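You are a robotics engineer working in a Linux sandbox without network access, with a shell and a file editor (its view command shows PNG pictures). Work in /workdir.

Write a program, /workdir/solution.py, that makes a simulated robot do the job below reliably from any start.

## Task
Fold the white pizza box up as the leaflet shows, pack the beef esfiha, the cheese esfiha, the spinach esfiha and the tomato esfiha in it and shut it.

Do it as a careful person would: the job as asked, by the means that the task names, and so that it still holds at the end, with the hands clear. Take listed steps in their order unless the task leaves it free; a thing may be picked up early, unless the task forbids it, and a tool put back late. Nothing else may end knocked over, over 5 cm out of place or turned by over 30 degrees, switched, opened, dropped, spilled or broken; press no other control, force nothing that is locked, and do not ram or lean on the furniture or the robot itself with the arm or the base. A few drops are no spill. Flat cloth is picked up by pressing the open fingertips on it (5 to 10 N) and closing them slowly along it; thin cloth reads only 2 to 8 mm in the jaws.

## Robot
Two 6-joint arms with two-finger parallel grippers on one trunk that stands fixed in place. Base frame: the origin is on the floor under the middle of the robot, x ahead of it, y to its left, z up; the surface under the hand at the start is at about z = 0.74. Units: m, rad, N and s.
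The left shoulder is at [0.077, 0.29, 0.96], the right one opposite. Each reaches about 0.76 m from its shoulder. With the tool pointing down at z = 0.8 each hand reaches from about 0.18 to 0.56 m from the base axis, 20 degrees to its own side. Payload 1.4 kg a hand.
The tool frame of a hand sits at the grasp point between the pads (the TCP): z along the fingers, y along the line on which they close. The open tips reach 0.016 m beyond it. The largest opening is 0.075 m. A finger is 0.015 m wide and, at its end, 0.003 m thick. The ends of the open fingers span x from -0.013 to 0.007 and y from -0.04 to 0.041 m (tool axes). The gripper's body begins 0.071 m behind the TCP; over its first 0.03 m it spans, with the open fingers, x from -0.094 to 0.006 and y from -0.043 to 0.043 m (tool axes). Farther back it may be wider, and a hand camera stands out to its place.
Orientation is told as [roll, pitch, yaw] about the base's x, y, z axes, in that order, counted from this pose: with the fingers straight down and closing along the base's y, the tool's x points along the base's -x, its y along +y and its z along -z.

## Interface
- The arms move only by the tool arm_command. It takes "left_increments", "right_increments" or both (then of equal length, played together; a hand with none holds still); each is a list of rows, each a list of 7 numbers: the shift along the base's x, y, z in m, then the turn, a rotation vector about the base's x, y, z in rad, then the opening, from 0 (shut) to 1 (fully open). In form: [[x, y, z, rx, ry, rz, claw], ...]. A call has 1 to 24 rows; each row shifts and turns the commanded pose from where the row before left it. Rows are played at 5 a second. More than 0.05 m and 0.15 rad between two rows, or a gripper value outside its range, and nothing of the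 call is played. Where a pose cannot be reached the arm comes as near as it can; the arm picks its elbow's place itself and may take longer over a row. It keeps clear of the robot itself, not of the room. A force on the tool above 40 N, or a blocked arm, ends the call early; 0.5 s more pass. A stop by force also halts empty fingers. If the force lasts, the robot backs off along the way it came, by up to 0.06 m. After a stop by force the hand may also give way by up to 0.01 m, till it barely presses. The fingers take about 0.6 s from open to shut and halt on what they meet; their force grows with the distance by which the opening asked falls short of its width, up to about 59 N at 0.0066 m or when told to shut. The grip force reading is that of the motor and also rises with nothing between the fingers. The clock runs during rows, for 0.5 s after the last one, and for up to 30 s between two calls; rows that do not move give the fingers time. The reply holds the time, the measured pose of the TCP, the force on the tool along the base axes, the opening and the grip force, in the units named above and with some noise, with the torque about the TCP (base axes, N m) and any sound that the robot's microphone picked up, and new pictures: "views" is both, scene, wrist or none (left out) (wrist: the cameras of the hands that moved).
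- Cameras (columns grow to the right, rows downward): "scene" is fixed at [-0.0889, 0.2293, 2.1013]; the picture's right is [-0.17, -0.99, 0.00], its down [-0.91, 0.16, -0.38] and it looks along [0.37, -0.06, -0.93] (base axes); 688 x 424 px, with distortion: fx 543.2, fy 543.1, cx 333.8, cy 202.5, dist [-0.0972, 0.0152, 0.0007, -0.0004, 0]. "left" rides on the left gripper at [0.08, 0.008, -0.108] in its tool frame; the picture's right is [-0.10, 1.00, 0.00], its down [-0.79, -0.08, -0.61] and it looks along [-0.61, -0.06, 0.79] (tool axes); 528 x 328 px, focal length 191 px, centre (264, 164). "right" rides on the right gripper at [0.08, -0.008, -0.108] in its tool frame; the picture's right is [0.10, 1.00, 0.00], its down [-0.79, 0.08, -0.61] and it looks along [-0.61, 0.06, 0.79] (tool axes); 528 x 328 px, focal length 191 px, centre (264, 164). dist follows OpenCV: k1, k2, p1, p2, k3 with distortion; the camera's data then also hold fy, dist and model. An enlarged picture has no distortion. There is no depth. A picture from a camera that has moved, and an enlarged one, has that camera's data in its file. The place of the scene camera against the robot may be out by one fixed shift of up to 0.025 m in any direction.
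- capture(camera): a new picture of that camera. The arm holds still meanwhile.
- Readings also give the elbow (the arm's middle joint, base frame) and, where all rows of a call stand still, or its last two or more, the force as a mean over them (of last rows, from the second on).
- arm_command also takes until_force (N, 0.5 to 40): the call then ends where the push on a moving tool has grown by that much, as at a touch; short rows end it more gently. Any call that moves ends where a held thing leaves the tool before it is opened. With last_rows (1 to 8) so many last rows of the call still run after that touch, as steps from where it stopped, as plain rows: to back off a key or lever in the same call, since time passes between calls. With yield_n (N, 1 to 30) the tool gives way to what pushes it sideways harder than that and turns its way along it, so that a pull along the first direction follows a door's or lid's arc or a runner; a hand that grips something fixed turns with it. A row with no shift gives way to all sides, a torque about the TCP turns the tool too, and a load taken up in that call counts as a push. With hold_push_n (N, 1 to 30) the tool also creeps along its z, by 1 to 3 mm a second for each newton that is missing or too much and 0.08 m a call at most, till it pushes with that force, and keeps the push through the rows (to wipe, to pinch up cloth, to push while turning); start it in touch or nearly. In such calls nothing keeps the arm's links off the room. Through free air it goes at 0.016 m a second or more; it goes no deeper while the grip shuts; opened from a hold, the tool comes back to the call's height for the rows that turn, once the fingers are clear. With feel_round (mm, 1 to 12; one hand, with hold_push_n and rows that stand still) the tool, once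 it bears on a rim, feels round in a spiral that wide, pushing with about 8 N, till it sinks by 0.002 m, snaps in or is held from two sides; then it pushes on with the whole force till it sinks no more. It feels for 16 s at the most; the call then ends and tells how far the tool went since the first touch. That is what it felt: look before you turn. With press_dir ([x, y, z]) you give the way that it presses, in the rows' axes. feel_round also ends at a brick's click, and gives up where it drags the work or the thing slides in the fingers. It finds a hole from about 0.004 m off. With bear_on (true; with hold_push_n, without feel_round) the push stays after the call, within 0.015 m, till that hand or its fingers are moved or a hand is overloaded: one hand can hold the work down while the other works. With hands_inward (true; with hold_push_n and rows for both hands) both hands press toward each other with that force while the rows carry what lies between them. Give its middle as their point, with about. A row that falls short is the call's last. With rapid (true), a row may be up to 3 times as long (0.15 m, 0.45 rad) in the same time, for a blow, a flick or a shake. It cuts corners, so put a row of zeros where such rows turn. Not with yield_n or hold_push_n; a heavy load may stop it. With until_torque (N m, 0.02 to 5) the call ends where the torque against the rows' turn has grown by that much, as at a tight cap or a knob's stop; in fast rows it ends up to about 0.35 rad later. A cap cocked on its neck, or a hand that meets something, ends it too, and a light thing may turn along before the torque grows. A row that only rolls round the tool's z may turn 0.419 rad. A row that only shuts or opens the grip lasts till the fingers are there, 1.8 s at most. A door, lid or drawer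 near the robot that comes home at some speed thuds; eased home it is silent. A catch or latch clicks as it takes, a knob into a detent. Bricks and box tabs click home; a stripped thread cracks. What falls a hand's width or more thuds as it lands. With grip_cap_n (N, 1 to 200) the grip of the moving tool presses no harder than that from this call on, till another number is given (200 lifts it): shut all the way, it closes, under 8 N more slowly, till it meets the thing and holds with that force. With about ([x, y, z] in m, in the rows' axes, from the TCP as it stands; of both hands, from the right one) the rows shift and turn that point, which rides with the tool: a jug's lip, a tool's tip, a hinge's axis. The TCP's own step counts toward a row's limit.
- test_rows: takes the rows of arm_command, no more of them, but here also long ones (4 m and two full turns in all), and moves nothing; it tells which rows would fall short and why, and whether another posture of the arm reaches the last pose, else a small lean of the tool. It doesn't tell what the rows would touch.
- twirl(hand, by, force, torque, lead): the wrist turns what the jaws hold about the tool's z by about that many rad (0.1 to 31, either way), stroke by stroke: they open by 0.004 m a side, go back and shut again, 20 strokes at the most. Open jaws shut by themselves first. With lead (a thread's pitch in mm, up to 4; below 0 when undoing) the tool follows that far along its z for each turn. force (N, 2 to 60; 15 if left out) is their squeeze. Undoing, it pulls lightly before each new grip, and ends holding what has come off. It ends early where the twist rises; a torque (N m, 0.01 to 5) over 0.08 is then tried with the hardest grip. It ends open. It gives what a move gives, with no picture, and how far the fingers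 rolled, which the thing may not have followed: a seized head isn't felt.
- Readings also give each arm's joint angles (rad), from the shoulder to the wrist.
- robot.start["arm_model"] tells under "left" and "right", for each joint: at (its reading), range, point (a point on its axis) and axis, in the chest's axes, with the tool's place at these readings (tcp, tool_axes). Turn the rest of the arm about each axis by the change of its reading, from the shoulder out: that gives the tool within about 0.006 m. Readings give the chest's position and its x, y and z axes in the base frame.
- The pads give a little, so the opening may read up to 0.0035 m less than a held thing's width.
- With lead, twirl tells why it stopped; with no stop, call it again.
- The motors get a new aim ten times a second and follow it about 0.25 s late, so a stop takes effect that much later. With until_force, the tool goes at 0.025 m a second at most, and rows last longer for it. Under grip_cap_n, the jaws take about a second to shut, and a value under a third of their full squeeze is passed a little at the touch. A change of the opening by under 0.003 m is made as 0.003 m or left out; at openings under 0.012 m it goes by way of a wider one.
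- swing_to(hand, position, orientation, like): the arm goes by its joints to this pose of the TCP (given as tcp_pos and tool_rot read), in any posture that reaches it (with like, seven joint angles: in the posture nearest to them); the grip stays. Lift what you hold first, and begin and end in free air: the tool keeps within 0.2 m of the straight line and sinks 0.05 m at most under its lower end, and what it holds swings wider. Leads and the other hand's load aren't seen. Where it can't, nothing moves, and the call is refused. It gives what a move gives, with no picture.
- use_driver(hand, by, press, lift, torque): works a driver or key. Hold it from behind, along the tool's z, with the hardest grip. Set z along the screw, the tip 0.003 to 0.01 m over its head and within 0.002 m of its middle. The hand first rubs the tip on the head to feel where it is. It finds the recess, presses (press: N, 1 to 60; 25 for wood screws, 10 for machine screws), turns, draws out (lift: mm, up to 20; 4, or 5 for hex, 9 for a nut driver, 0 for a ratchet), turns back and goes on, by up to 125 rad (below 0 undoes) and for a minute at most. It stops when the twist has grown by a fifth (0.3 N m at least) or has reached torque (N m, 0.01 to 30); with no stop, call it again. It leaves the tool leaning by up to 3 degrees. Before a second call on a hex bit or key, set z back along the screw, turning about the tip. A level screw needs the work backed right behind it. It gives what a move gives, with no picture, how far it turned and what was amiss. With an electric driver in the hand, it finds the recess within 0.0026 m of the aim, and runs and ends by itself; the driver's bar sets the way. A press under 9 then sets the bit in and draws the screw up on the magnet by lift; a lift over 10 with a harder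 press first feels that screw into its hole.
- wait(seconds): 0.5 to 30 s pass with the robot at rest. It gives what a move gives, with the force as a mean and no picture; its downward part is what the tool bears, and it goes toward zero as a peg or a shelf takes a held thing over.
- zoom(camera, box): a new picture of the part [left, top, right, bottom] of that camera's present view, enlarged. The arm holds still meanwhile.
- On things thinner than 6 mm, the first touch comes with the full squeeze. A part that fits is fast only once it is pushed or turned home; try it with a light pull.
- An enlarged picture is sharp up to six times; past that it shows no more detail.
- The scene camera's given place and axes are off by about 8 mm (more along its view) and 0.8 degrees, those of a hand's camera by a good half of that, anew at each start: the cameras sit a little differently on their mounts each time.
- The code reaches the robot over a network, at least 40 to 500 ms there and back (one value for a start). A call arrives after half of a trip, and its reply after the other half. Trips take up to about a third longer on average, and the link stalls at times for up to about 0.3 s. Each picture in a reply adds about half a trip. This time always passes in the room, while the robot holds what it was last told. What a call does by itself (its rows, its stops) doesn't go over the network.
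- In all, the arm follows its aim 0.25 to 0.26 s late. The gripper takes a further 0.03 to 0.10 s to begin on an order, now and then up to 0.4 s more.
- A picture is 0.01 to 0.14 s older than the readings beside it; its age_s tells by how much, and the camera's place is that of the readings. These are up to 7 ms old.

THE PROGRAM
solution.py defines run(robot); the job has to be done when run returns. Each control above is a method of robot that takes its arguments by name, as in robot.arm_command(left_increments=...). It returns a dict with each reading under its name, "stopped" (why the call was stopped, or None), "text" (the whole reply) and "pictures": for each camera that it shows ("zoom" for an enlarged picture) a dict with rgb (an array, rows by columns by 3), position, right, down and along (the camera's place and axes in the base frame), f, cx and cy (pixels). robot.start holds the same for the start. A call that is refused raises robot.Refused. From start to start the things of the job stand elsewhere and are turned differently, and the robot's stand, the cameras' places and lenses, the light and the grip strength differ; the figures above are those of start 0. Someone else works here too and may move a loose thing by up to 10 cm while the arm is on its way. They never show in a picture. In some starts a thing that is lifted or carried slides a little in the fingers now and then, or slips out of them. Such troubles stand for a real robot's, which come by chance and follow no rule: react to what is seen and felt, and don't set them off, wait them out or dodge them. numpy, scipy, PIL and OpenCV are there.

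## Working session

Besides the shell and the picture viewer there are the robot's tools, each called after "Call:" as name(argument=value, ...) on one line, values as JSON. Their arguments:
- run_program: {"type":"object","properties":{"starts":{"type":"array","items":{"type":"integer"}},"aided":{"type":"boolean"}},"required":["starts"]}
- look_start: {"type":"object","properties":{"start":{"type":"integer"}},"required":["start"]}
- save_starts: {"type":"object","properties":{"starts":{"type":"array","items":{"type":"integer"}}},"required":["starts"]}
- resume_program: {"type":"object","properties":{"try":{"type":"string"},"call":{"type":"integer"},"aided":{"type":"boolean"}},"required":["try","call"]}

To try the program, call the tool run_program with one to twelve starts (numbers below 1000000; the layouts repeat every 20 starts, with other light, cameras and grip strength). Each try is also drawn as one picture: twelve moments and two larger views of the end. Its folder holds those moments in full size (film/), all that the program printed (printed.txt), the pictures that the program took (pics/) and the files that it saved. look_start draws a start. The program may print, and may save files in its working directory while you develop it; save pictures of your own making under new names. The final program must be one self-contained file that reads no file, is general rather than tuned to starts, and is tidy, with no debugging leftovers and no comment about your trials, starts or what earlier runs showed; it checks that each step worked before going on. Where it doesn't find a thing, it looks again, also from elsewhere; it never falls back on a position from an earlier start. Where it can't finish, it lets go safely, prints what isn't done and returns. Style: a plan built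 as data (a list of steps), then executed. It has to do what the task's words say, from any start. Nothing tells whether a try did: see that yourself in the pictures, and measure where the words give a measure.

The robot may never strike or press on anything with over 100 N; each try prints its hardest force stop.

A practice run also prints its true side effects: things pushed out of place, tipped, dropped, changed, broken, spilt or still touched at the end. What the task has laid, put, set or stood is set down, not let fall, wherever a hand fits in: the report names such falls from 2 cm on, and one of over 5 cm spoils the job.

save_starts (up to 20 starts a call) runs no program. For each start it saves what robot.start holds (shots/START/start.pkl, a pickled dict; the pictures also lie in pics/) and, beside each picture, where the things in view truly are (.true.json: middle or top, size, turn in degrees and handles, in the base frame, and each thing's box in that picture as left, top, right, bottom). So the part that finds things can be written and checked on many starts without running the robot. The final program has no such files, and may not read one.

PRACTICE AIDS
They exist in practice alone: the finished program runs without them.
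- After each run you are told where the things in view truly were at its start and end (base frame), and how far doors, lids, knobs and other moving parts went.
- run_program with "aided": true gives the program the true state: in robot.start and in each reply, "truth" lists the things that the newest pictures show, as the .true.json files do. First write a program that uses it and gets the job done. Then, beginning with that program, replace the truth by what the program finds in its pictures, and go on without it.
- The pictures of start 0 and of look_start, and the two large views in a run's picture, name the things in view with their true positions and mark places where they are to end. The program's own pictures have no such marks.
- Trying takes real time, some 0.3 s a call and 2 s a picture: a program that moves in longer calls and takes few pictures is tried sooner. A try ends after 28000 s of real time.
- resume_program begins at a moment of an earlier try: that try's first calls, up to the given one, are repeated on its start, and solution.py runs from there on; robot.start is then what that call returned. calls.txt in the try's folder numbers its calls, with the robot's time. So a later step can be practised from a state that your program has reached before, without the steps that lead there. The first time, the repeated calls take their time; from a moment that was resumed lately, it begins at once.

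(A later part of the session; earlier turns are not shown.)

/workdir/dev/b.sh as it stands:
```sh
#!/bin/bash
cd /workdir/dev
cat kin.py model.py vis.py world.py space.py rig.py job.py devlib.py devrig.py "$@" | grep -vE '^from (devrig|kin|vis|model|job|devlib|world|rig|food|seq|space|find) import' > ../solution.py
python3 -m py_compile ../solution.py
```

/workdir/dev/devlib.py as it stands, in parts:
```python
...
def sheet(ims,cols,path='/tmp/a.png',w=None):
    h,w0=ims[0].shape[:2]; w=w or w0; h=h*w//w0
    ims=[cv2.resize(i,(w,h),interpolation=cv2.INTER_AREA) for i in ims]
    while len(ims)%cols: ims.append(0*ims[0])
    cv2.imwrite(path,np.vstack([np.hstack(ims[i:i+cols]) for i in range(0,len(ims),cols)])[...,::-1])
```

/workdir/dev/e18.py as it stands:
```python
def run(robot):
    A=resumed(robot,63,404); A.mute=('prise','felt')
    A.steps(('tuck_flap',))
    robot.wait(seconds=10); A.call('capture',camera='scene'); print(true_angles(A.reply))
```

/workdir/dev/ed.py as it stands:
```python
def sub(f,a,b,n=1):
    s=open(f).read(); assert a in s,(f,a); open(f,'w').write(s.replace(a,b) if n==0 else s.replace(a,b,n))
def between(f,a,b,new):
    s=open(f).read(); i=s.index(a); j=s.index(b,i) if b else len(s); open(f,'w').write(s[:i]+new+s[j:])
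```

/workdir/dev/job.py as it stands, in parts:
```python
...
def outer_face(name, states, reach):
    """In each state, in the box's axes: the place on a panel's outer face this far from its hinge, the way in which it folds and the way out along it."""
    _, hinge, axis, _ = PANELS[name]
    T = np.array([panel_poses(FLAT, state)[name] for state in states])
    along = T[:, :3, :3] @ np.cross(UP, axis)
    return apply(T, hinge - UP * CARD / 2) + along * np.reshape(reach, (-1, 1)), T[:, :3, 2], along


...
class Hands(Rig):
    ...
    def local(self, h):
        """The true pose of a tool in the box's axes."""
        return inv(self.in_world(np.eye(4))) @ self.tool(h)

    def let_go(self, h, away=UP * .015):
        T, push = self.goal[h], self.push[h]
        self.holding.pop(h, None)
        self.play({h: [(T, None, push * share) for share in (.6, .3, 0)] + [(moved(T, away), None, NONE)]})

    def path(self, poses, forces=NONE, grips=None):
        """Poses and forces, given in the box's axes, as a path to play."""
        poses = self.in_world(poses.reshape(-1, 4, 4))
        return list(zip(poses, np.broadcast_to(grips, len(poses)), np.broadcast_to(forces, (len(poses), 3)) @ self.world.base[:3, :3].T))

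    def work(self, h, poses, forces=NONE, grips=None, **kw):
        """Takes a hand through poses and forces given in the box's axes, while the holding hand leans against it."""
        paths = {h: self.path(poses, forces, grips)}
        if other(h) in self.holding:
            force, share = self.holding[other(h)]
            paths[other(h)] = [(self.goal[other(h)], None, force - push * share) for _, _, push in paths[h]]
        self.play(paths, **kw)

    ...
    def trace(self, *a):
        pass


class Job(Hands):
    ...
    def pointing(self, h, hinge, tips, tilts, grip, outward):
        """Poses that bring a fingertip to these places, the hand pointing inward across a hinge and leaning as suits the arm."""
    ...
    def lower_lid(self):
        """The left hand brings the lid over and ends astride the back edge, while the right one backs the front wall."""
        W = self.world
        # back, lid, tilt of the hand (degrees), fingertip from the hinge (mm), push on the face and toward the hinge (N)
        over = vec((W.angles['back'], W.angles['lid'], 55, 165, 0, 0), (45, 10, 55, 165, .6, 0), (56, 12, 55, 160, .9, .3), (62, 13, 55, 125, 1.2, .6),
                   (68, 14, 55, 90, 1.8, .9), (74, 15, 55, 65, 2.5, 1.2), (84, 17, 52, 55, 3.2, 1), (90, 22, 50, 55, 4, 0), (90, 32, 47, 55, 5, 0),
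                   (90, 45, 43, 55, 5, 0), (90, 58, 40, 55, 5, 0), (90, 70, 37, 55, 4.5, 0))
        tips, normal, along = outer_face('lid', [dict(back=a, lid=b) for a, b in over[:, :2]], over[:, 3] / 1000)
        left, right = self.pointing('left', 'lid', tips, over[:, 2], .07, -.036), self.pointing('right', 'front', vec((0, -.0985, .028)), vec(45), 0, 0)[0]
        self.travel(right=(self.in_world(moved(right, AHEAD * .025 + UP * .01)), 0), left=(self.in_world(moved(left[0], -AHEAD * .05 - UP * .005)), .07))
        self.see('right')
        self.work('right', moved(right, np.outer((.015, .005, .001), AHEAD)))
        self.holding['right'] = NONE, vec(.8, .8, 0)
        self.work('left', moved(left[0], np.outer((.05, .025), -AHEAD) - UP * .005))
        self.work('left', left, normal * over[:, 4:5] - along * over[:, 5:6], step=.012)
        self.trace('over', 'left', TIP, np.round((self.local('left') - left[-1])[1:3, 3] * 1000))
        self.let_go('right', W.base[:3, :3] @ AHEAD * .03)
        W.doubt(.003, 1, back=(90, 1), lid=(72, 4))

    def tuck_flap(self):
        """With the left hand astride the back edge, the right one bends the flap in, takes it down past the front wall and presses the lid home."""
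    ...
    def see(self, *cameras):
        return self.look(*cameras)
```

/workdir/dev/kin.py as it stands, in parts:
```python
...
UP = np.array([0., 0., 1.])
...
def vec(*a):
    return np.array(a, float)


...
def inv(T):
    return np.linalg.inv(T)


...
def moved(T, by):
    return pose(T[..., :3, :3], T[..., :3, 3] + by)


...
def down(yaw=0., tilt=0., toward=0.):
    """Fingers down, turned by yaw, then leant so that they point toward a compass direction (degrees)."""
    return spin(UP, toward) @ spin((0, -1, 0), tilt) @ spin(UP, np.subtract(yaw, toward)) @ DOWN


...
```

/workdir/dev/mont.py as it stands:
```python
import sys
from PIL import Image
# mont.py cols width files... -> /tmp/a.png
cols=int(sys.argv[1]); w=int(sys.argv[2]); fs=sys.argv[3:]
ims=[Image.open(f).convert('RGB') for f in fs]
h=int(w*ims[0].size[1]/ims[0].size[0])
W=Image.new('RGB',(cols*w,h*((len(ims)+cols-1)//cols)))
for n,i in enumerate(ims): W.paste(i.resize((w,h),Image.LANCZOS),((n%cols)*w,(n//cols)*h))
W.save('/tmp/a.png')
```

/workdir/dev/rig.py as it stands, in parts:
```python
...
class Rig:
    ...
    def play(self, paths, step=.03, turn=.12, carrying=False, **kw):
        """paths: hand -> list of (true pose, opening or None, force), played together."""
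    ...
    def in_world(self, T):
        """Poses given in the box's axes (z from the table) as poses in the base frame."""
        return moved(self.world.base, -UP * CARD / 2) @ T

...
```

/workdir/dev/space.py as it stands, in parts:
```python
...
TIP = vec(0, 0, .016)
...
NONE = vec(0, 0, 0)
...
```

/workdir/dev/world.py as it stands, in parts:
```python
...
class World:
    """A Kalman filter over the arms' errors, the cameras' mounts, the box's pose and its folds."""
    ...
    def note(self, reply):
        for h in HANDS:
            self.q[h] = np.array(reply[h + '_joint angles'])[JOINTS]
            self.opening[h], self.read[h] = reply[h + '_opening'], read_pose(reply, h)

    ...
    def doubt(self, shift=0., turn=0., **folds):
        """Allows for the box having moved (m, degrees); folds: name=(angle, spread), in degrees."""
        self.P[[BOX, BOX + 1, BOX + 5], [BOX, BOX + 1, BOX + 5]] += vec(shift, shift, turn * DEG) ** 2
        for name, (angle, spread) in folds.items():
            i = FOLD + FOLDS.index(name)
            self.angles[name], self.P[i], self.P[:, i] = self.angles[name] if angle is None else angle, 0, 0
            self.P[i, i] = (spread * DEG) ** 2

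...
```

Call:
resume_program(try="063_start17", call=404, aided=true)

```text
start 17: the program ran to its end; ended at 722 s after 21 calls; force stops 0; side effects: esfiha box lid is still touched; picture: runs/064_start17/film.png
truly, at the start (base frame, m): white pizza box middle [0.381, 0.153, 0.741], turned 14.0 degrees; beef esfiha middle [0.253, -0.211, 0.752], turned -97.0 degrees; white pizza box inside top [0.381, 0.155, 0.743], turned 14.0 degrees; cheese esfiha middle [0.327, -0.163, 0.752], turned -27.0 degrees; spinach esfiha middle [0.388, -0.227, 0.752], turned 43.0 degrees; tomato esfiha middle [0.462, -0.179, 0.752], turned 113.0 degrees; esfiha tray middle [0.358, -0.195, 0.744], turned -97.0 degrees; white pizza box left side middle [0.269, 0.125, 0.741], turned to 0.0 degrees (shut 90.0, open 0.0); white pizza box left front ear middle [0.299, 0.006, 0.741], turned to -0.0 degrees (shut 90.0, open 0.0); white pizza box front wall middle [0.41, 0.036, 0.741], turned to -0.0 degrees (shut 90.0, open 0.0); white pizza box wall top middle [0.417, 0.009, 0.741], turned to -0.0 degrees (shut 90.0, open 0.0); white pizza box inner wall middle [0.424, -0.017, 0.741], turned to 0.0 degrees (shut 90.0, open 0.0); white pizza box left back ear middle [0.24, 0.242, 0.741], turned to 0.0 degrees (shut 90.0, open 0.0); white pizza box back wall middle [0.352, 0.27, 0.741], turned to -0.0 degrees (shut 90.0, open 0.0); white pizza box right side middle [0.494, 0.181, 0.741], turned to 0.0 degrees (shut 90.0, open 0.0); white pizza box right front ear middle [0.523, 0.062, 0.741], turned to -0.0 degrees (shut 90.0, open 0.0)
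truly, at the end (base frame, m): white pizza box middle [0.356, 0.114, 0.741], turned -1.0 degrees; beef esfiha middle [0.253, -0.211, 0.752], turned -97.0 degrees; cheese esfiha middle [0.327, -0.163, 0.752], turned -27.0 degrees; white pizza box lid flap middle [0.355, 0.021, 0.849], turned to -6.8 degrees (shut 90.0, open 0.0); white pizza box back wall middle [0.357, 0.212, 0.766], turned to 85.7 degrees (shut 90.0, open 0.0); white pizza box wall top middle [0.355, 0.021, 0.79], turned to 80.5 degrees (shut 90.0, open 0.0); white pizza box right back ear middle [0.421, 0.207, 0.766], turned to 89.3 degrees (shut 90.0, open 0.0); white pizza box inner wall middle [0.355, 0.024, 0.767], turned to 98.6 degrees (shut 90.0, open 0.0); white pizza box lid middle [0.356, 0.126, 0.816], turned to 77.7 degrees (shut 90.0, open 0.0); white pizza box front wall middle [0.355, 0.017, 0.766], turned to 89.5 degrees (shut 90.0, open 0.0); white pizza box left back ear middle [0.292, 0.208, 0.766], turned to 89.3 degrees (shut 90.0, open 0.0); white pizza box right lid wing middle [0.442, 0.117, 0.798], turned to 91.9 degrees (shut 90.0, open 0.0); white pizza box left lid wing middle [0.268, 0.119, 0.798], turned to 88.5 degrees (shut 90.0, open 0.0); white pizza box right side middle [0.447, 0.113, 0.766], turned to 89.7 degrees (shut 90.0, open 0.0); white pizza box left side middle [0.264, 0.115, 0.766], turned to 89.2 degrees (shut 90.0, open 0.0); esfiha tray middle [0.358, -0.195, 0.744], turned -97.0 degrees
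truly, parts that move: white pizza box left side turns from 90 (shut) to 0 (open) degrees: 0 at the start, 0 to 89.2 on the way, 89.2 at the end; white pizza box left front ear turns from 90 (shut) to 0 (open) degrees: -0 at the start, -0 to 89.6 on the way, 89.6 at the end; white pizza box front wall turns from 90 (shut) to 0 (open) degrees: -0 at the start, -0 to 89.5 on the way, 89.5 at the end; white pizza box wall top turns from 90 (shut) to 0 (open) degrees: -0 at the start, -0 to 80.5 on the way, 80.5 at the end; white pizza box inner wall turns from 90 (shut) to 0 (open) degrees: 0 at the start, 0 to 98.6 on the way, 98.6 at the end; white pizza box left back ear turns from 90 (shut) to 0 (open) degrees: 0 at the start, 0 to 90 on the way, 89.3 at the end; white pizza box back wall turns from 90 (shut) to 0 (open) degrees: -0 at the start, -0 to 90.5 on the way, 85.7 at the end; white pizza box right side turns from 90 (shut) to 0 (open) degrees: 0 at the start, 0 to 89.8 on the way, 89.7 at the end
## tuck_flap
plan (np.float64(0.0), array([1., 0.]))
407 see r 0.75 [-2.7  1.7 -0.  -0.4] 
409 tuck r [ -1.5 -95.8 100.3] F [-1. -0. -0.] (array([-2.,  1.]), array([-2.,  2.]))  [0. 0.]
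410 tuck r [ -1.2 -88.9  92.2] F [-1. -2.  2.] (array([-0., -2.]), array([-3.,  0.])) flap=75 lid=71 [0. 0.]
411 tuck r [ -1.1 -82.8  92.8] F [-2. -4.  2.] (array([2., 2.]), array([-3., -1.])) flap=83 back=89 lid=75 [-0.5  1.4]
412 tuck r [ -1.4 -77.7  92.7] F [-4. -9.  3.] (array([1., 3.]), array([-2., -1.])) flap=73 back=86 lid=81 [-0.5  1.4]
413 tuck r [ -1.8 -81.5  81.8] F [ 1. -8.  8.] (array([2., 7.]), array([-1., -1.])) flap=72 lid=83 [-1.  4.]
414 tuck r [ -2.4 -80.4  78.6] F [  1. -19.  18.] (array([ 4., 18.]), array([-1.,  2.]))  [-1.  4.]
415 tuck r [ -3.  -80.   77.1] F [ -1. -22.  24.] (array([ 5., 25.]), array([-1.,  4.]))  [-1.  4.]
416 tuck r [ -3.1 -84.5  56.4] F [ 3. -6.  7.] (array([ 2., 14.]), array([-1.,  1.])) flap=31 lid=90 wingF=92 [-0.3  4.5]
417 free r [   0.9 -111.2   57.4] F [ 3.  2. -2.]  back=88 flap=18 [-0.3  4.5]
419 home r [ -0.9 -71.7  54. ] F [-0. -1.  9.]  flap=-24 lid=92 [-0.3  4.5]
420 home r [ -0.9 -71.8  53. ] F [-1. -1.  9.]  flap=-32 [-0.3  4.5]
421 home r [ -2.2 -71.3 105.2] F [ 2.  1. -1.]  flap=-7 back=86 lid=78 [-0.3  3.7]
423 see r 0.72 [-0.7  2.8  0.  -1.8] flap=-7(+97) back=86(+3) lid=78(+11)
== tuck_flap @call 423
{'flap': -6.8, 'back': 85.7, 'top': 80.5, 'bearF': 89.3, 'inner': 98.6, 'lid': 77.7, 'front': 89.5, 'bearN': 89.3, 'wingF': 91.9, 'wingN': 88.5, 'sideF': 89.7, 'sideN': 89.2}
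```

```bash
cd /workdir/dev; PYTHONPATH=. python3 /tmp/p.py && ./b.sh e18.py && grep -c "jaws" ../solution.py
```

```text
5
```

Call:
resume_program(try="063_start17", call=404, aided=true)

```text
start 17: the program ran to its end; ended at 727 s after 24 calls; force stops 0; side effects: none; picture: runs/065_start17/film.png
truly, at the start (base frame, m): white pizza box middle [0.381, 0.153, 0.741], turned 14.0 degrees; beef esfiha middle [0.253, -0.211, 0.752], turned -97.0 degrees; white pizza box inside top [0.381, 0.155, 0.743], turned 14.0 degrees; cheese esfiha middle [0.327, -0.163, 0.752], turned -27.0 degrees; spinach esfiha middle [0.388, -0.227, 0.752], turned 43.0 degrees; tomato esfiha middle [0.462, -0.179, 0.752], turned 113.0 degrees; esfiha tray middle [0.358, -0.195, 0.744], turned -97.0 degrees; white pizza box left side middle [0.269, 0.125, 0.741], turned to 0.0 degrees (shut 90.0, open 0.0); white pizza box left front ear middle [0.299, 0.006, 0.741], turned to -0.0 degrees (shut 90.0, open 0.0); white pizza box front wall middle [0.41, 0.036, 0.741], turned to -0.0 degrees (shut 90.0, open 0.0); white pizza box wall top middle [0.417, 0.009, 0.741], turned to -0.0 degrees (shut 90.0, open 0.0); white pizza box inner wall middle [0.424, -0.017, 0.741], turned to 0.0 degrees (shut 90.0, open 0.0); white pizza box left back ear middle [0.24, 0.242, 0.741], turned to 0.0 degrees (shut 90.0, open 0.0); white pizza box back wall middle [0.352, 0.27, 0.741], turned to -0.0 degrees (shut 90.0, open 0.0); white pizza box right side middle [0.494, 0.181, 0.741], turned to 0.0 degrees (shut 90.0, open 0.0); white pizza box right front ear middle [0.523, 0.062, 0.741], turned to -0.0 degrees (shut 90.0, open 0.0)
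truly, at the end (base frame, m): white pizza box middle [0.358, 0.06, 0.741], turned 0.0 degrees; beef esfiha middle [0.253, -0.211, 0.752], turned -97.0 degrees; white pizza box inside top [0.358, 0.062, 0.743], turned 0.0 degrees; cheese esfiha middle [0.327, -0.163, 0.752], turned -27.0 degrees; spinach esfiha middle [0.388, -0.227, 0.752], turned 43.0 degrees; tomato esfiha middle [0.462, -0.179, 0.752], turned 113.0 degrees; white pizza box lid middle [0.357, 0.171, 0.869], turned to 48.2 degrees (shut 90.0, open 0.0); white pizza box wall top middle [0.358, -0.033, 0.79], turned to 80.4 degrees (shut 90.0, open 0.0); white pizza box inner wall middle [0.358, -0.03, 0.767], turned to 98.6 degrees (shut 90.0, open 0.0); white pizza box front wall middle [0.358, -0.037, 0.766], turned to 89.5 degrees (shut 90.0, open 0.0); white pizza box back wall middle [0.357, 0.172, 0.76], turned to 51.6 degrees (shut 90.0, open 0.0); white pizza box right lid wing middle [0.443, 0.152, 0.869], turned to 93.2 degrees (shut 90.0, open 0.0); white pizza box left lid wing middle [0.27, 0.151, 0.869], turned to 89.2 degrees (shut 90.0, open 0.0); white pizza box right back ear middle [0.422, 0.155, 0.766], turned to 86.9 degrees (shut 90.0, open 0.0); white pizza box left back ear middle [0.292, 0.154, 0.766], turned to 87.9 degrees (shut 90.0, open 0.0); white pizza box right side middle [0.449, 0.06, 0.766], turned to 89.7 degrees (shut 90.0, open 0.0)
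truly, parts that move: white pizza box left side turns from 90 (shut) to 0 (open) degrees: 0 at the start, 0 to 88.7 on the way, 88.7 at the end; white pizza box left front ear turns from 90 (shut) to 0 (open) degrees: -0 at the start, -0 to -0 on the way, -0 at the end; white pizza box front wall turns from 90 (shut) to 0 (open) degrees: -0 at the start, -0 to 89.5 on the way, 89.5 at the end; white pizza box wall top turns from 90 (shut) to 0 (open) degrees: -0 at the start, -0 to 80.4 on the way, 80.4 at the end; white pizza box inner wall turns from 90 (shut) to 0 (open) degrees: 0 at the start, 0 to 98.6 on the way, 98.6 at the end; white pizza box left back ear turns from 90 (shut) to 0 (open) degrees: 0 at the start, 0 to 90 on the way, 87.9 at the end; white pizza box back wall turns from 90 (shut) to 0 (open) degrees: -0 at the start, -0 to 90.5 on the way, 51.6 at the end; white pizza box right side turns from 90 (shut) to 0 (open) degrees: 0 at the start, 0 to 89.8 on the way, 89.7 at the end
## tuck_flap
plan (np.float64(0.0), array([1., 0.]))
407 see r 0.71 [-2.9  1.7 -0.  -0.1] 
409 tuck r [ -0.5 -82.1 107.1] F [0. 1. 1.] (array([ 0., -0.]), 34) lid=70 [0. 0.]
410 tuck r [ -1.3 -82.2  87.6] F [ 1. -1.  1.] (array([-1., -1.]), 39) flap=69 lid=74 [0.  2.4]
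411 tuck r [ -1.4 -75.5  85.4] F [-0. -2. -1.] (array([ 1., -0.]), 41) flap=84 back=89 [0.6 3.8]
412 tuck r [ -2.  -66.5  86.4] F [-2. -5.  1.] (array([2., 1.]), 39) flap=100 back=88 [1.  1.8]
413 tuck r [ -2.1 -61.6  86.9] F [ 1. -3.  0.] (array([3., 2.]), 38) flap=110 back=86 lid=76 [1.4 0.8]
414 tuck r [ -2.1 -62.7  75.1] F [ 0. -2.  2.] (array([2., 2.]), 40) flap=107 lid=80 [1.2 0.6]
415 tuck r [ -2.2 -63.9  68.3] F [ 0. -0.  2.] (array([3., 2.]), 37) flap=110 lid=82 [1.  0.4]
416 tuck r [ -1.4 -65.9  65.3] F [-0.  0.  1.] (array([4., 3.]), 28) flap=125 back=89 [ 1.2 -1.4]
417 free r [ -0.8 -66.8  65.7] F [2. 3. 1.]  flap=124 back=90 lid=81 [  0.4 -14.2]
418 away r [ -1.3 -86.   94.9] F [ 4.  3. -2.]  flap=71 back=89 lid=75 [  1.6 -45. ]
420 see r 0.42 [-1.7 45.1  0.  -0.8] flap=71(+21) lid=74(+8)
422 home r [ -0.1 -74.2  42.3] F [-2. -1. -0.]  back=74 bearN=88 lid=58 [ 0. -2.]
423 home r [  0.1 -71.1  42.2] F [-1. -1.  1.]  lid=48 back=52 [-0.3 -5.2]
424 home r [  1.6 -65.8  97.5] F [ 0.  1. -1.]   [-0.3 -5.2]
426 see r 0.63 [-1.9  0.2  0.   0.2] lid=48(+43) back=52(+38) bearF=87(+3) flap=71(+19)
== tuck_flap @call 426
{'lid': 48.2, 'top': 80.4, 'inner': 98.6, 'front': 89.5, 'back': 51.6, 'wingF': 93.2, 'wingN': 89.2, 'bearF': 86.9, 'bearN': 87.9, 'sideF': 89.7}
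```

```bash
cd /workdir/dev; cat > /tmp/p.py <<'EOF'
from ed import *
between('job.py','    def tuck_flap(self):','    def see(self','''    def tuck_flap(self):
        """With the left hand behind the back wall, the right one comes astride the lid's end: one finger bends the flap in, the other takes the lid down."""
        W, h = self.world, 'right'
        astride, push = inv(self.in_world(np.eye(4))) @ self.goal['left'], self.push['left'] @ W.base[:3, :3]
        self.work(h, moved(self.pointing(h, 'front', vec((0, -.13, .1)), vec(40), .06, 0)[0], vec((0, -.01, -.03), (0, 0, .015))), grips=.06)
        self.see(h)
        lid, flap = min(W.angles['lid'], 71), W.angles['flap']
        # lid, flap (degrees), outer fingertip from the flap's hinge and off its face (mm), push on the flap and on the lid (N)
        tuck = vec((lid - 4, flap, 31, 14, 0, 0), (lid, flap, 31, 3, 0, 0), (73, 78, 31, 0, 1, 1), (73, 90, 31, 0, 2.5, 1), (73, 103, 30, 0, 4, 1), (77, 104, 30, 0, 4, 1.5),
                   (80.5, 103, 26, 0, 4, 1.5), (81.5, 92, 21, 0, 2, 1.5), (83, 90, 15, 22, 0, 1.5), (87, 90, 15, 24, 0, 3), (91, 90, 15, 24, 0, 4), (91, 90, 15, 24, 0, 7))
        states = [dict(back=90, lid=a, flap=b) for a, b in tuck[:, :2]]
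        outer, normal, _ = outer_face('flap', states, tuck[:, 2] / 1000)
        inner, inward, _ = outer_face('lid', states, .152)
        outer, forces = outer - normal * tuck[:, 3:4] / 1000, normal * tuck[:, 4:5] + inward * tuck[:, 5:]
        span = inner - outer
        poses = self.pointing(h, 'front', (outer + inner) / 2, np.degrees(np.arctan2(span[:, 2], span[:, 1])), .05, 0)
        lag = NONE
        for k, (T, force, grip) in enumerate(zip(poses, forces, np.linalg.norm(span, axis=1))):
            self.play({h: self.path(moved(T, lag), force, grip), 'left': self.path(astride, push * (k < 3) - force * (0, .8, 0))})
            miss = (self.local(h) - T)[:3, 3]
            self.trace('tuck', 'right', TIP, (np.round(miss[1:] * 1000), round(grip * 1000)))
            lag = np.clip(lag - miss * (0, .7, .7), (0, -.01, -.005), (0, .015, .005))
        self.let_go('left', W.base[:3, :3] @ vec(0, .02, .04))
        self.trace('home', 'right', TIP, '')
        self.let_go(h, UP * .05)
        self.trace('home', 'right', TIP, '')
        W.doubt(.004, 1.5, back=(88, 3), lid=(92, 5), flap=(88, 4))
        self.see(h)

''')
EOF
PYTHONPATH=. python3 /tmp/p.py && ./b.sh e18.py && echo ok
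```

```text
ok
```

Call:
resume_program(try="063_start17", call=404, aided=true)

```text
start 17: the program ran to its end; ended at 724 s after 21 calls; force stops 0; side effects: none; picture: runs/066_start17/film.png
truly, at the start (base frame, m): white pizza box middle [0.381, 0.153, 0.741], turned 14.0 degrees; beef esfiha middle [0.253, -0.211, 0.752], turned -97.0 degrees; white pizza box inside top [0.381, 0.155, 0.743], turned 14.0 degrees; cheese esfiha middle [0.327, -0.163, 0.752], turned -27.0 degrees; spinach esfiha middle [0.388, -0.227, 0.752], turned 43.0 degrees; tomato esfiha middle [0.462, -0.179, 0.752], turned 113.0 degrees; esfiha tray middle [0.358, -0.195, 0.744], turned -97.0 degrees; white pizza box left side middle [0.269, 0.125, 0.741], turned to 0.0 degrees (shut 90.0, open 0.0); white pizza box left front ear middle [0.299, 0.006, 0.741], turned to -0.0 degrees (shut 90.0, open 0.0); white pizza box front wall middle [0.41, 0.036, 0.741], turned to -0.0 degrees (shut 90.0, open 0.0); white pizza box wall top middle [0.417, 0.009, 0.741], turned to -0.0 degrees (shut 90.0, open 0.0); white pizza box inner wall middle [0.424, -0.017, 0.741], turned to 0.0 degrees (shut 90.0, open 0.0); white pizza box left back ear middle [0.24, 0.242, 0.741], turned to 0.0 degrees (shut 90.0, open 0.0); white pizza box back wall middle [0.352, 0.27, 0.741], turned to -0.0 degrees (shut 90.0, open 0.0); white pizza box right side middle [0.494, 0.181, 0.741], turned to 0.0 degrees (shut 90.0, open 0.0); white pizza box right front ear middle [0.523, 0.062, 0.741], turned to -0.0 degrees (shut 90.0, open 0.0)
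truly, at the end (base frame, m): white pizza box middle [0.359, 0.107, 0.741], turned -1.0 degrees; beef esfiha middle [0.253, -0.211, 0.752], turned -97.0 degrees; white pizza box inside top [0.359, 0.109, 0.743], turned -1.0 degrees; cheese esfiha middle [0.327, -0.163, 0.752], turned -27.0 degrees; tomato esfiha middle [0.462, -0.179, 0.752], turned 113.0 degrees; white pizza box wall top middle [0.358, 0.014, 0.79], turned to 80.5 degrees (shut 90.0, open 0.0); white pizza box inner wall middle [0.358, 0.018, 0.767], turned to 98.5 degrees (shut 90.0, open 0.0); white pizza box back wall middle [0.359, 0.205, 0.766], turned to 87.5 degrees (shut 90.0, open 0.0); white pizza box front wall middle [0.358, 0.01, 0.766], turned to 89.5 degrees (shut 90.0, open 0.0); white pizza box lid flap middle [0.358, 0.022, 0.763], turned to 85.2 degrees (shut 90.0, open 0.0); white pizza box left back ear middle [0.295, 0.201, 0.766], turned to 89.7 degrees (shut 90.0, open 0.0); white pizza box lid middle [0.359, 0.114, 0.786], turned to 94.5 degrees (shut 90.0, open 0.0); white pizza box left lid wing middle [0.271, 0.113, 0.767], turned to 89.1 degrees (shut 90.0, open 0.0); white pizza box left side middle [0.267, 0.108, 0.766], turned to 89.6 degrees (shut 90.0, open 0.0); white pizza box right side middle [0.45, 0.106, 0.766], turned to 89.8 degrees (shut 90.0, open 0.0); esfiha tray middle [0.358, -0.195, 0.744], turned -97.0 degrees
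truly, parts that move: white pizza box left side turns from 90 (shut) to 0 (open) degrees: 0 at the start, 0 to 89.6 on the way, 89.6 at the end; white pizza box left front ear turns from 90 (shut) to 0 (open) degrees: -0 at the start, -0 to -0 on the way, -0 at the end; white pizza box front wall turns from 90 (shut) to 0 (open) degrees: -0 at the start, -0 to 89.5 on the way, 89.5 at the end; white pizza box wall top turns from 90 (shut) to 0 (open) degrees: -0 at the start, -0 to 80.5 on the way, 80.5 at the end; white pizza box inner wall turns from 90 (shut) to 0 (open) degrees: 0 at the start, 0 to 98.6 on the way, 98.5 at the end; white pizza box left back ear turns from 90 (shut) to 0 (open) degrees: 0 at the start, 0 to 90 on the way, 89.7 at the end; white pizza box back wall turns from 90 (shut) to 0 (open) degrees: -0 at the start, -0 to 90.5 on the way, 87.5 at the end; white pizza box right side turns from 90 (shut) to 0 (open) degrees: 0 at the start, 0 to 89.8 on the way, 89.8 at the end
## tuck_flap
plan (np.float64(0.0), array([1., 0.]))
407 see r 0.74 [-3.1  2.1 -0.  -0.1] 
plan (np.float64(1.4216307502690583e-05), array([1., 0.]))
408 tuck r [ -0.7 -70.3 121.4] F [-5. -5. -0.] (array([0., 2.]), 62) lid=71 [0. 0.]
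409 tuck r [  0.2 -72.5 103.7] F [4. 4. 1.] (array([-1.,  0.]), 55)  [0.  0.2]
410 tuck r [ -2.2 -76.1  83.2] F [3. 2. 1.] (array([-1., -3.]), 50) flap=68 lid=76 [0.4 4. ]
411 tuck r [ -3.3 -72.1  84.2] F [ 2.  1. -0.] (array([ 1., -0.]), 46) flap=82 back=89 [2.2 4.6]
412 tuck r [ -4.  -66.8  84.7] F [ 1. -0. -0.] (array([2., 0.]), 40) flap=96 back=86 lid=78 [3.4 3.2]
413 tuck r [ -4.3 -68.3  75.2] F [ 0. -1.  1.] (array([2., 2.]), 40) lid=82 [3.4 3. ]
414 tuck r [ -4.7 -68.9  66.6] F [-2. -3.  1.] (array([3., 2.]), 38) lid=84 [4.  3.2]
415 tuck r [ -3.6 -70.8  65.5] F [2. 2. 1.] (array([1., 1.]), 39) flap=91 lid=85 [4.2 1.2]
416 tuck r [ -1.3 -80.9  64.5] F [2. 3. 0.] (array([-2., -0.]), 57) lid=87 [ 2.6 -3.4]
417 tuck r [ -1.  -82.8  50.7] F [ 4.  4. -0.] (array([-2., -2.]), 59) flap=88 lid=92 [ 2.4 -3.2]
418 tuck r [ -2.4 -81.9  38.8] F [3. 2. 3.] (array([-2., -1.]), 59) flap=85 back=88 lid=95 [ 2.4 -3.2]
419 tuck r [ -2.6 -81.3  39. ] F [2. 2. 4.] (array([-1., -1.]), 59)  [ 2.4 -3.2]
420 home r [ -2.7 -81.3  39. ] F [2. 1. 4.]   [ 2.4 -3.2]
421 home r [ -3.5 -80.7  89.5] F [ 4.  4. -1.]   [ 2.4 -3.2]
423 see r 0.47 [-2.4  3.2  0.  -0.3] flap=85(+3) lid=94(-2)
== tuck_flap @call 423
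{'top': 80.5, 'inner': 98.5, 'back': 87.5, 'front': 89.5, 'flap': 85.2, 'bearN': 89.7, 'lid': 94.5, 'wingN': 89.1, 'sideN': 89.6, 'sideF': 89.8}
```

```bash
cd /workdir/dev; python3 - <<'EOF'
from ed import *
sub('job.py','(73, 90, 31, 0, 2.5, 1), (73, 103, 30, 0, 4, 1), (77, 104, 30, 0, 4, 1.5),\n                   (80.5, 103, 26, 0, 4, 1.5), (81.5, 92, 21, 0, 2, 1.5)','(73, 94, 31, 0, 3, 1), (73, 110, 30, 0, 4.5, 1), (77, 110, 30, 0, 4.5, 1.5),\n                   (80.5, 107, 26, 0, 4, 1.5), (81.5, 94, 21, 0, 2, 1.5)')
sub('job.py','(90, 45, 43, 55, 5, 0), (90, 58, 40, 55, 5, 0), (90, 70, 37, 55, 4.5, 0))','(90, 45, 43, 55, 5, 0), (90, 58, 40, 55, 5, 0), (90, 68, 37, 55, 4.5, 0))')
sub('job.py','lid=(72, 4))','lid=(68, 4))')
EOF
ls ../shots/0 ../shots/0/pics; python3 mont.py 3 620 ../shots/{0,1,4,6,8,12,13,15,18}/pics/*scene.png
```

```text
../shots/0:
pics
start.pkl

../shots/0/pics:
000_left.json
000_left.png
000_left.true.json
000_right.json
000_right.png
000_right.true.json
000_scene.json
000_scene.png
000_scene.true.json
```

View /tmp/a.png

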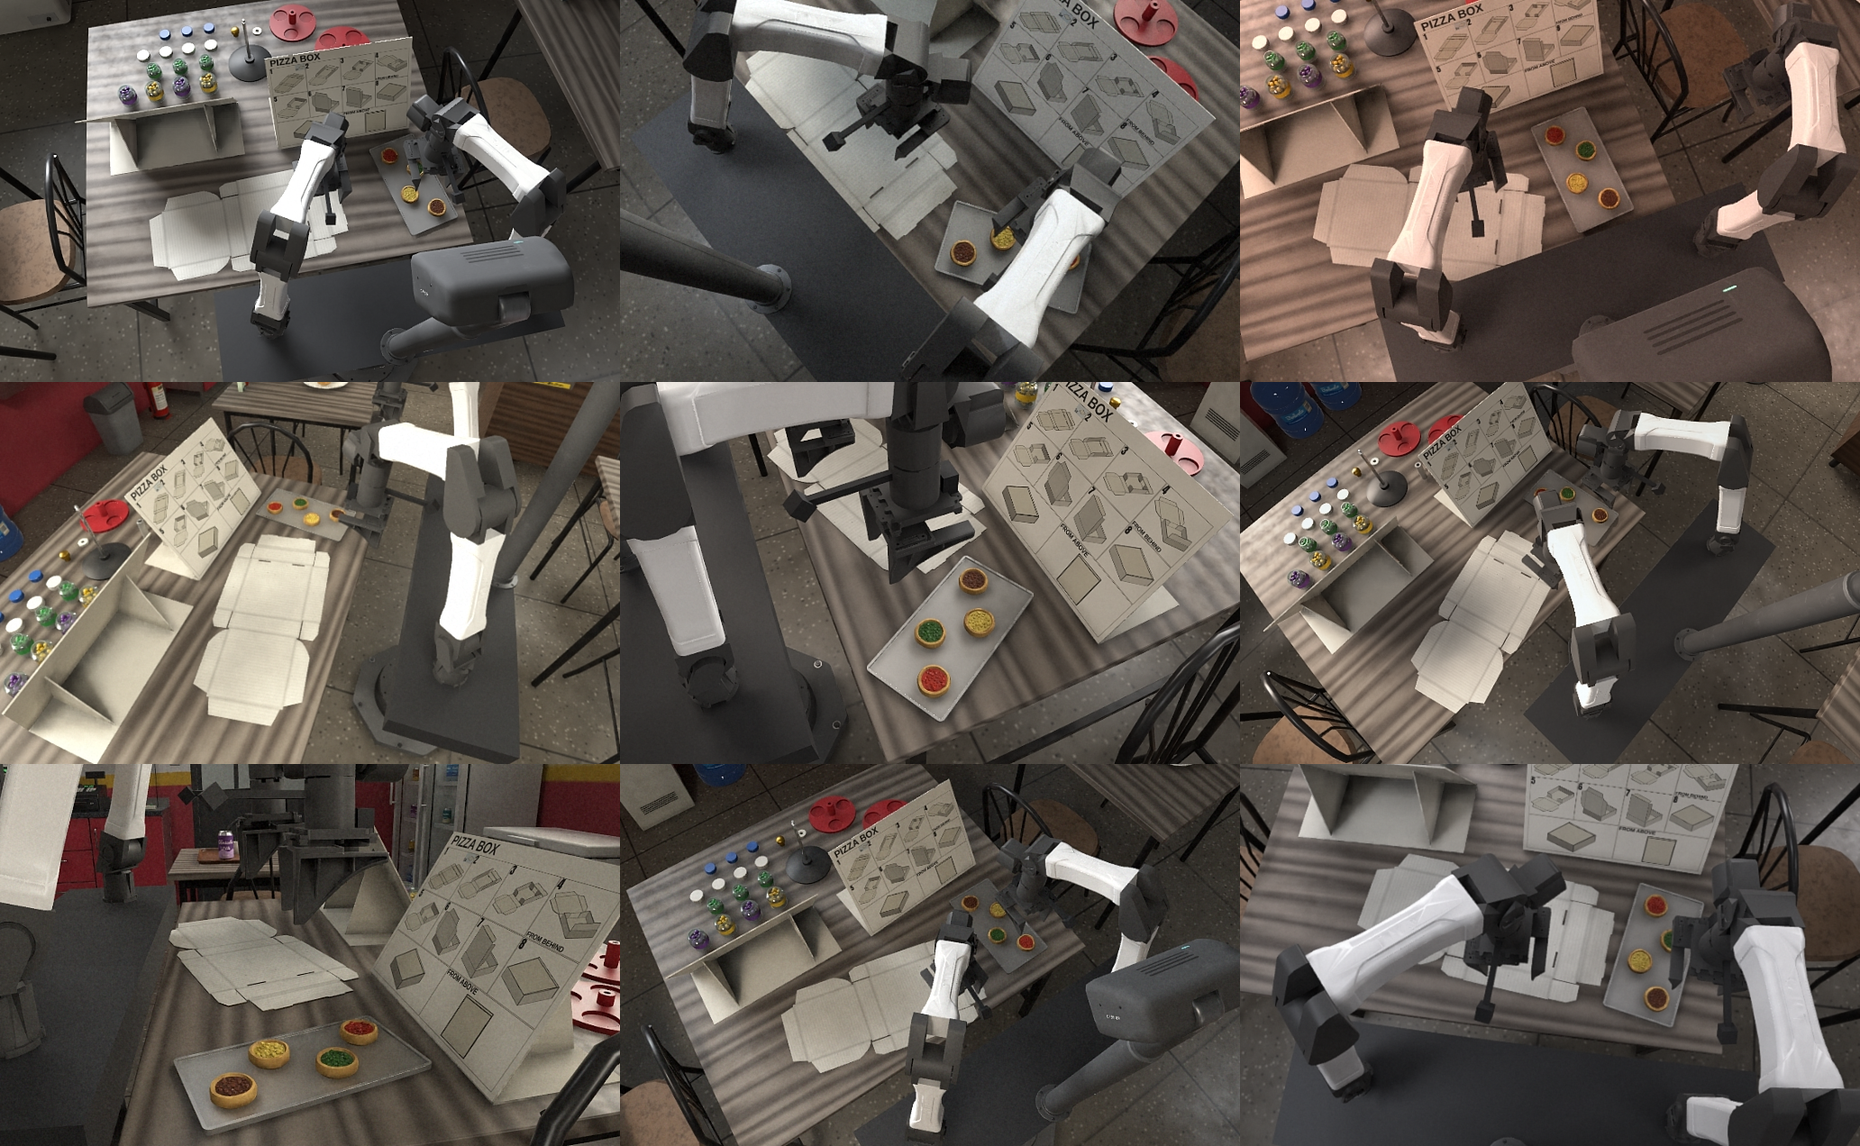

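```bash
cd /workdir/dev; python3 mont.py 4 480 $(for s in 0 1 4 6 8 10 12 13; do echo ../shots/$s/pics/000_left.png ../shots/$s/pics/000_right.png; done); cat t35.py
```

```text
from devrig import *
V=pickle.load(open('../runs/053_start17/views.pkl','rb'))
S=pickle.load(open('../shots/17/start.pkl','rb'))
xs=np.arange(1.0,0.0,-.002); ys=np.arange(.8,-.6,-.002)
G=np.stack(np.meshgrid(xs,ys,[TABLE],indexing='ij'),-1)[:,:,0]
def rect(v):
    px,d=v.project(G); im=cv2.remap(v.rgb,px.astype('f4'),None,cv2.INTER_LINEAR); im[d<.02]=0
    for x in np.arange(0,1,.1): im[int((1-x)/.002)-1,::6]=(255,0,0)
    for y in np.arange(-.5,.8,.1): im[::6,int((.8-y)/.002)]=(255,0,0)
    return im
ims=[]
for i in (2,4):
    rgb,T,f,c=V[i]; v=View(S['pictures']['left']); v.rgb,v.T,v.f,v.c=rgb,T,f,c; ims.append(rect(v))
ims.append(rect(View(S['pictures']['scene']))); ims.append(rect(View(S['pictures']['left'])))
sheet(ims,2)
```

View /tmp/a.png

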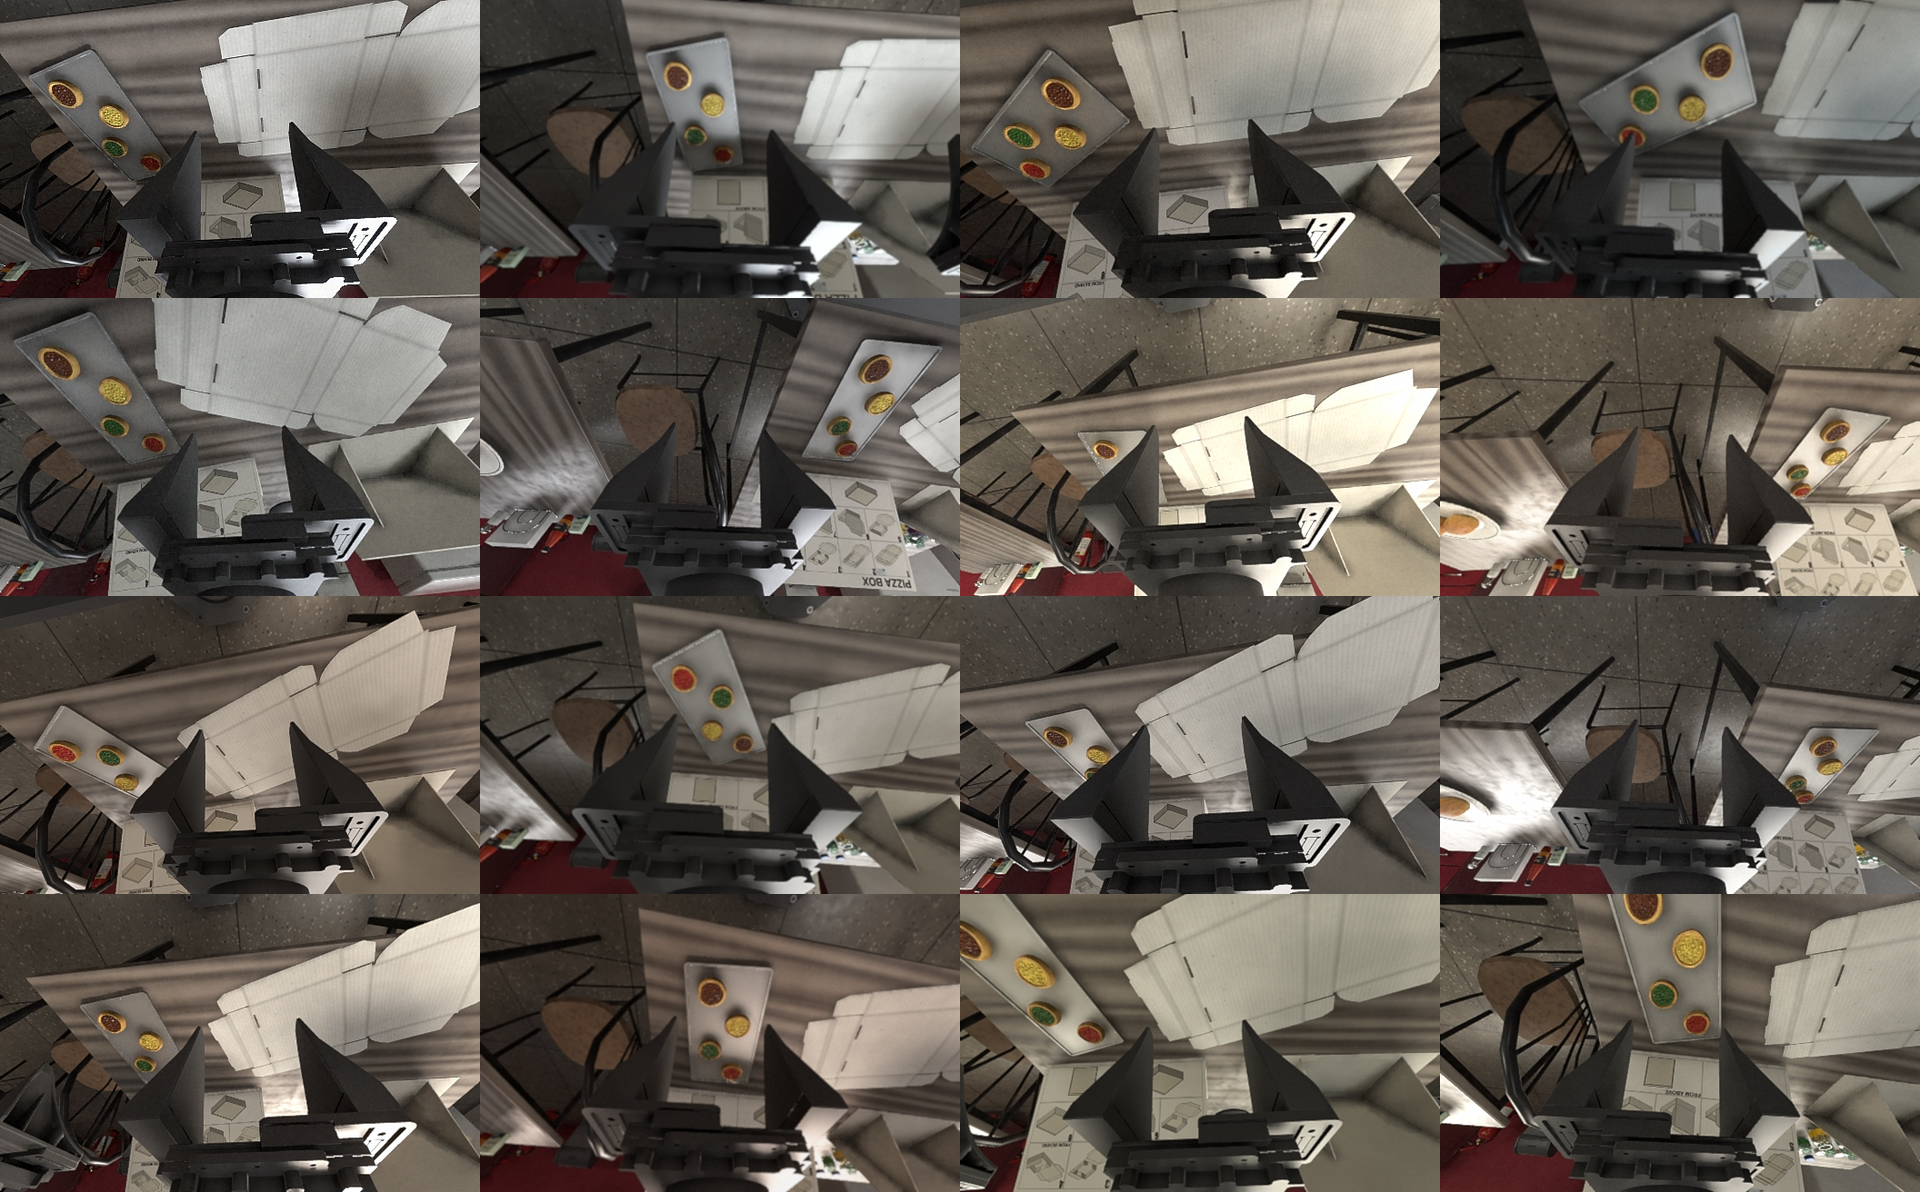

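```bash
cd /workdir/dev; cat > replay.py <<'EOF'
from devrig import *
import glob, copy
def looks(runs):
    for r in runs:
        for d in sorted(glob.glob(f'/workdir/runs/{r:03d}_*')):
            if not os.path.exists(d+'/log.pkl'): continue
            S=sorted(glob.glob(d+'/state_*.pkl'))
            s=int(d.split('start')[1]); start=pickle.load(open(S[0],'rb'))['start'] if S else pickle.load(open(f'/workdir/shots/{s}/start.pkl','rb'))
            last=None
            for e in pickle.load(open(d+'/log.pkl','rb')):
                n,name,kw,rep,before,pics=e[:6]
                if 'left_tcp_pos' in rep: last=rep
                if name=='capture' and before is not None and last is not None:
                    W=World(start); W.note(last)
                    for k,v in before.items(): setattr(W,k,copy.deepcopy(v))
                    W.P=W.P.astype(float)
                    yield r,n,W,kw['camera'],pics[kw['camera']],rep
EOF
cat > t41.py <<'EOF'
from replay import *
L=[l for l in looks([36,40,49,51,54,60,61,63,64,65,66]) if l[3]!='scene']
print(len(L)); ims=[]
for r,n,W,cam,pic,rep in L: print(r,n,cam[0],end=' | ')
for r,n,W,cam,pic,rep in L[1::3][:12]:
    im=pic['rgb'].copy(); cv2.putText(im,f'{r} {n}',(5,20),0,.7,(255,255,0),2); ims.append(im)
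sheet(ims,3)
EOF
python3 t41.py
```

```text
41
36 57 r | 36 86 r | 40 95 r | 40 106 r | 40 115 l | 40 126 l | 40 135 l | 40 146 l | 40 155 l | 40 166 l | 51 227 l | 51 233 l | 51 242 l | 51 266 l | 54 237 l | 54 243 l | 54 252 l | 54 276 l | 54 284 l | 60 284 l | 60 309 l | 60 318 l | 60 343 l | 61 318 l | 61 326 l | 61 335 l | 61 343 l | 61 352 l | 61 377 l | 61 386 l | 61 395 l | 63 399 r | 63 407 r | 63 423 r | 64 407 r | 64 423 r | 65 407 r | 65 420 r | 65 426 r | 66 407 r | 66 423 r | 
```

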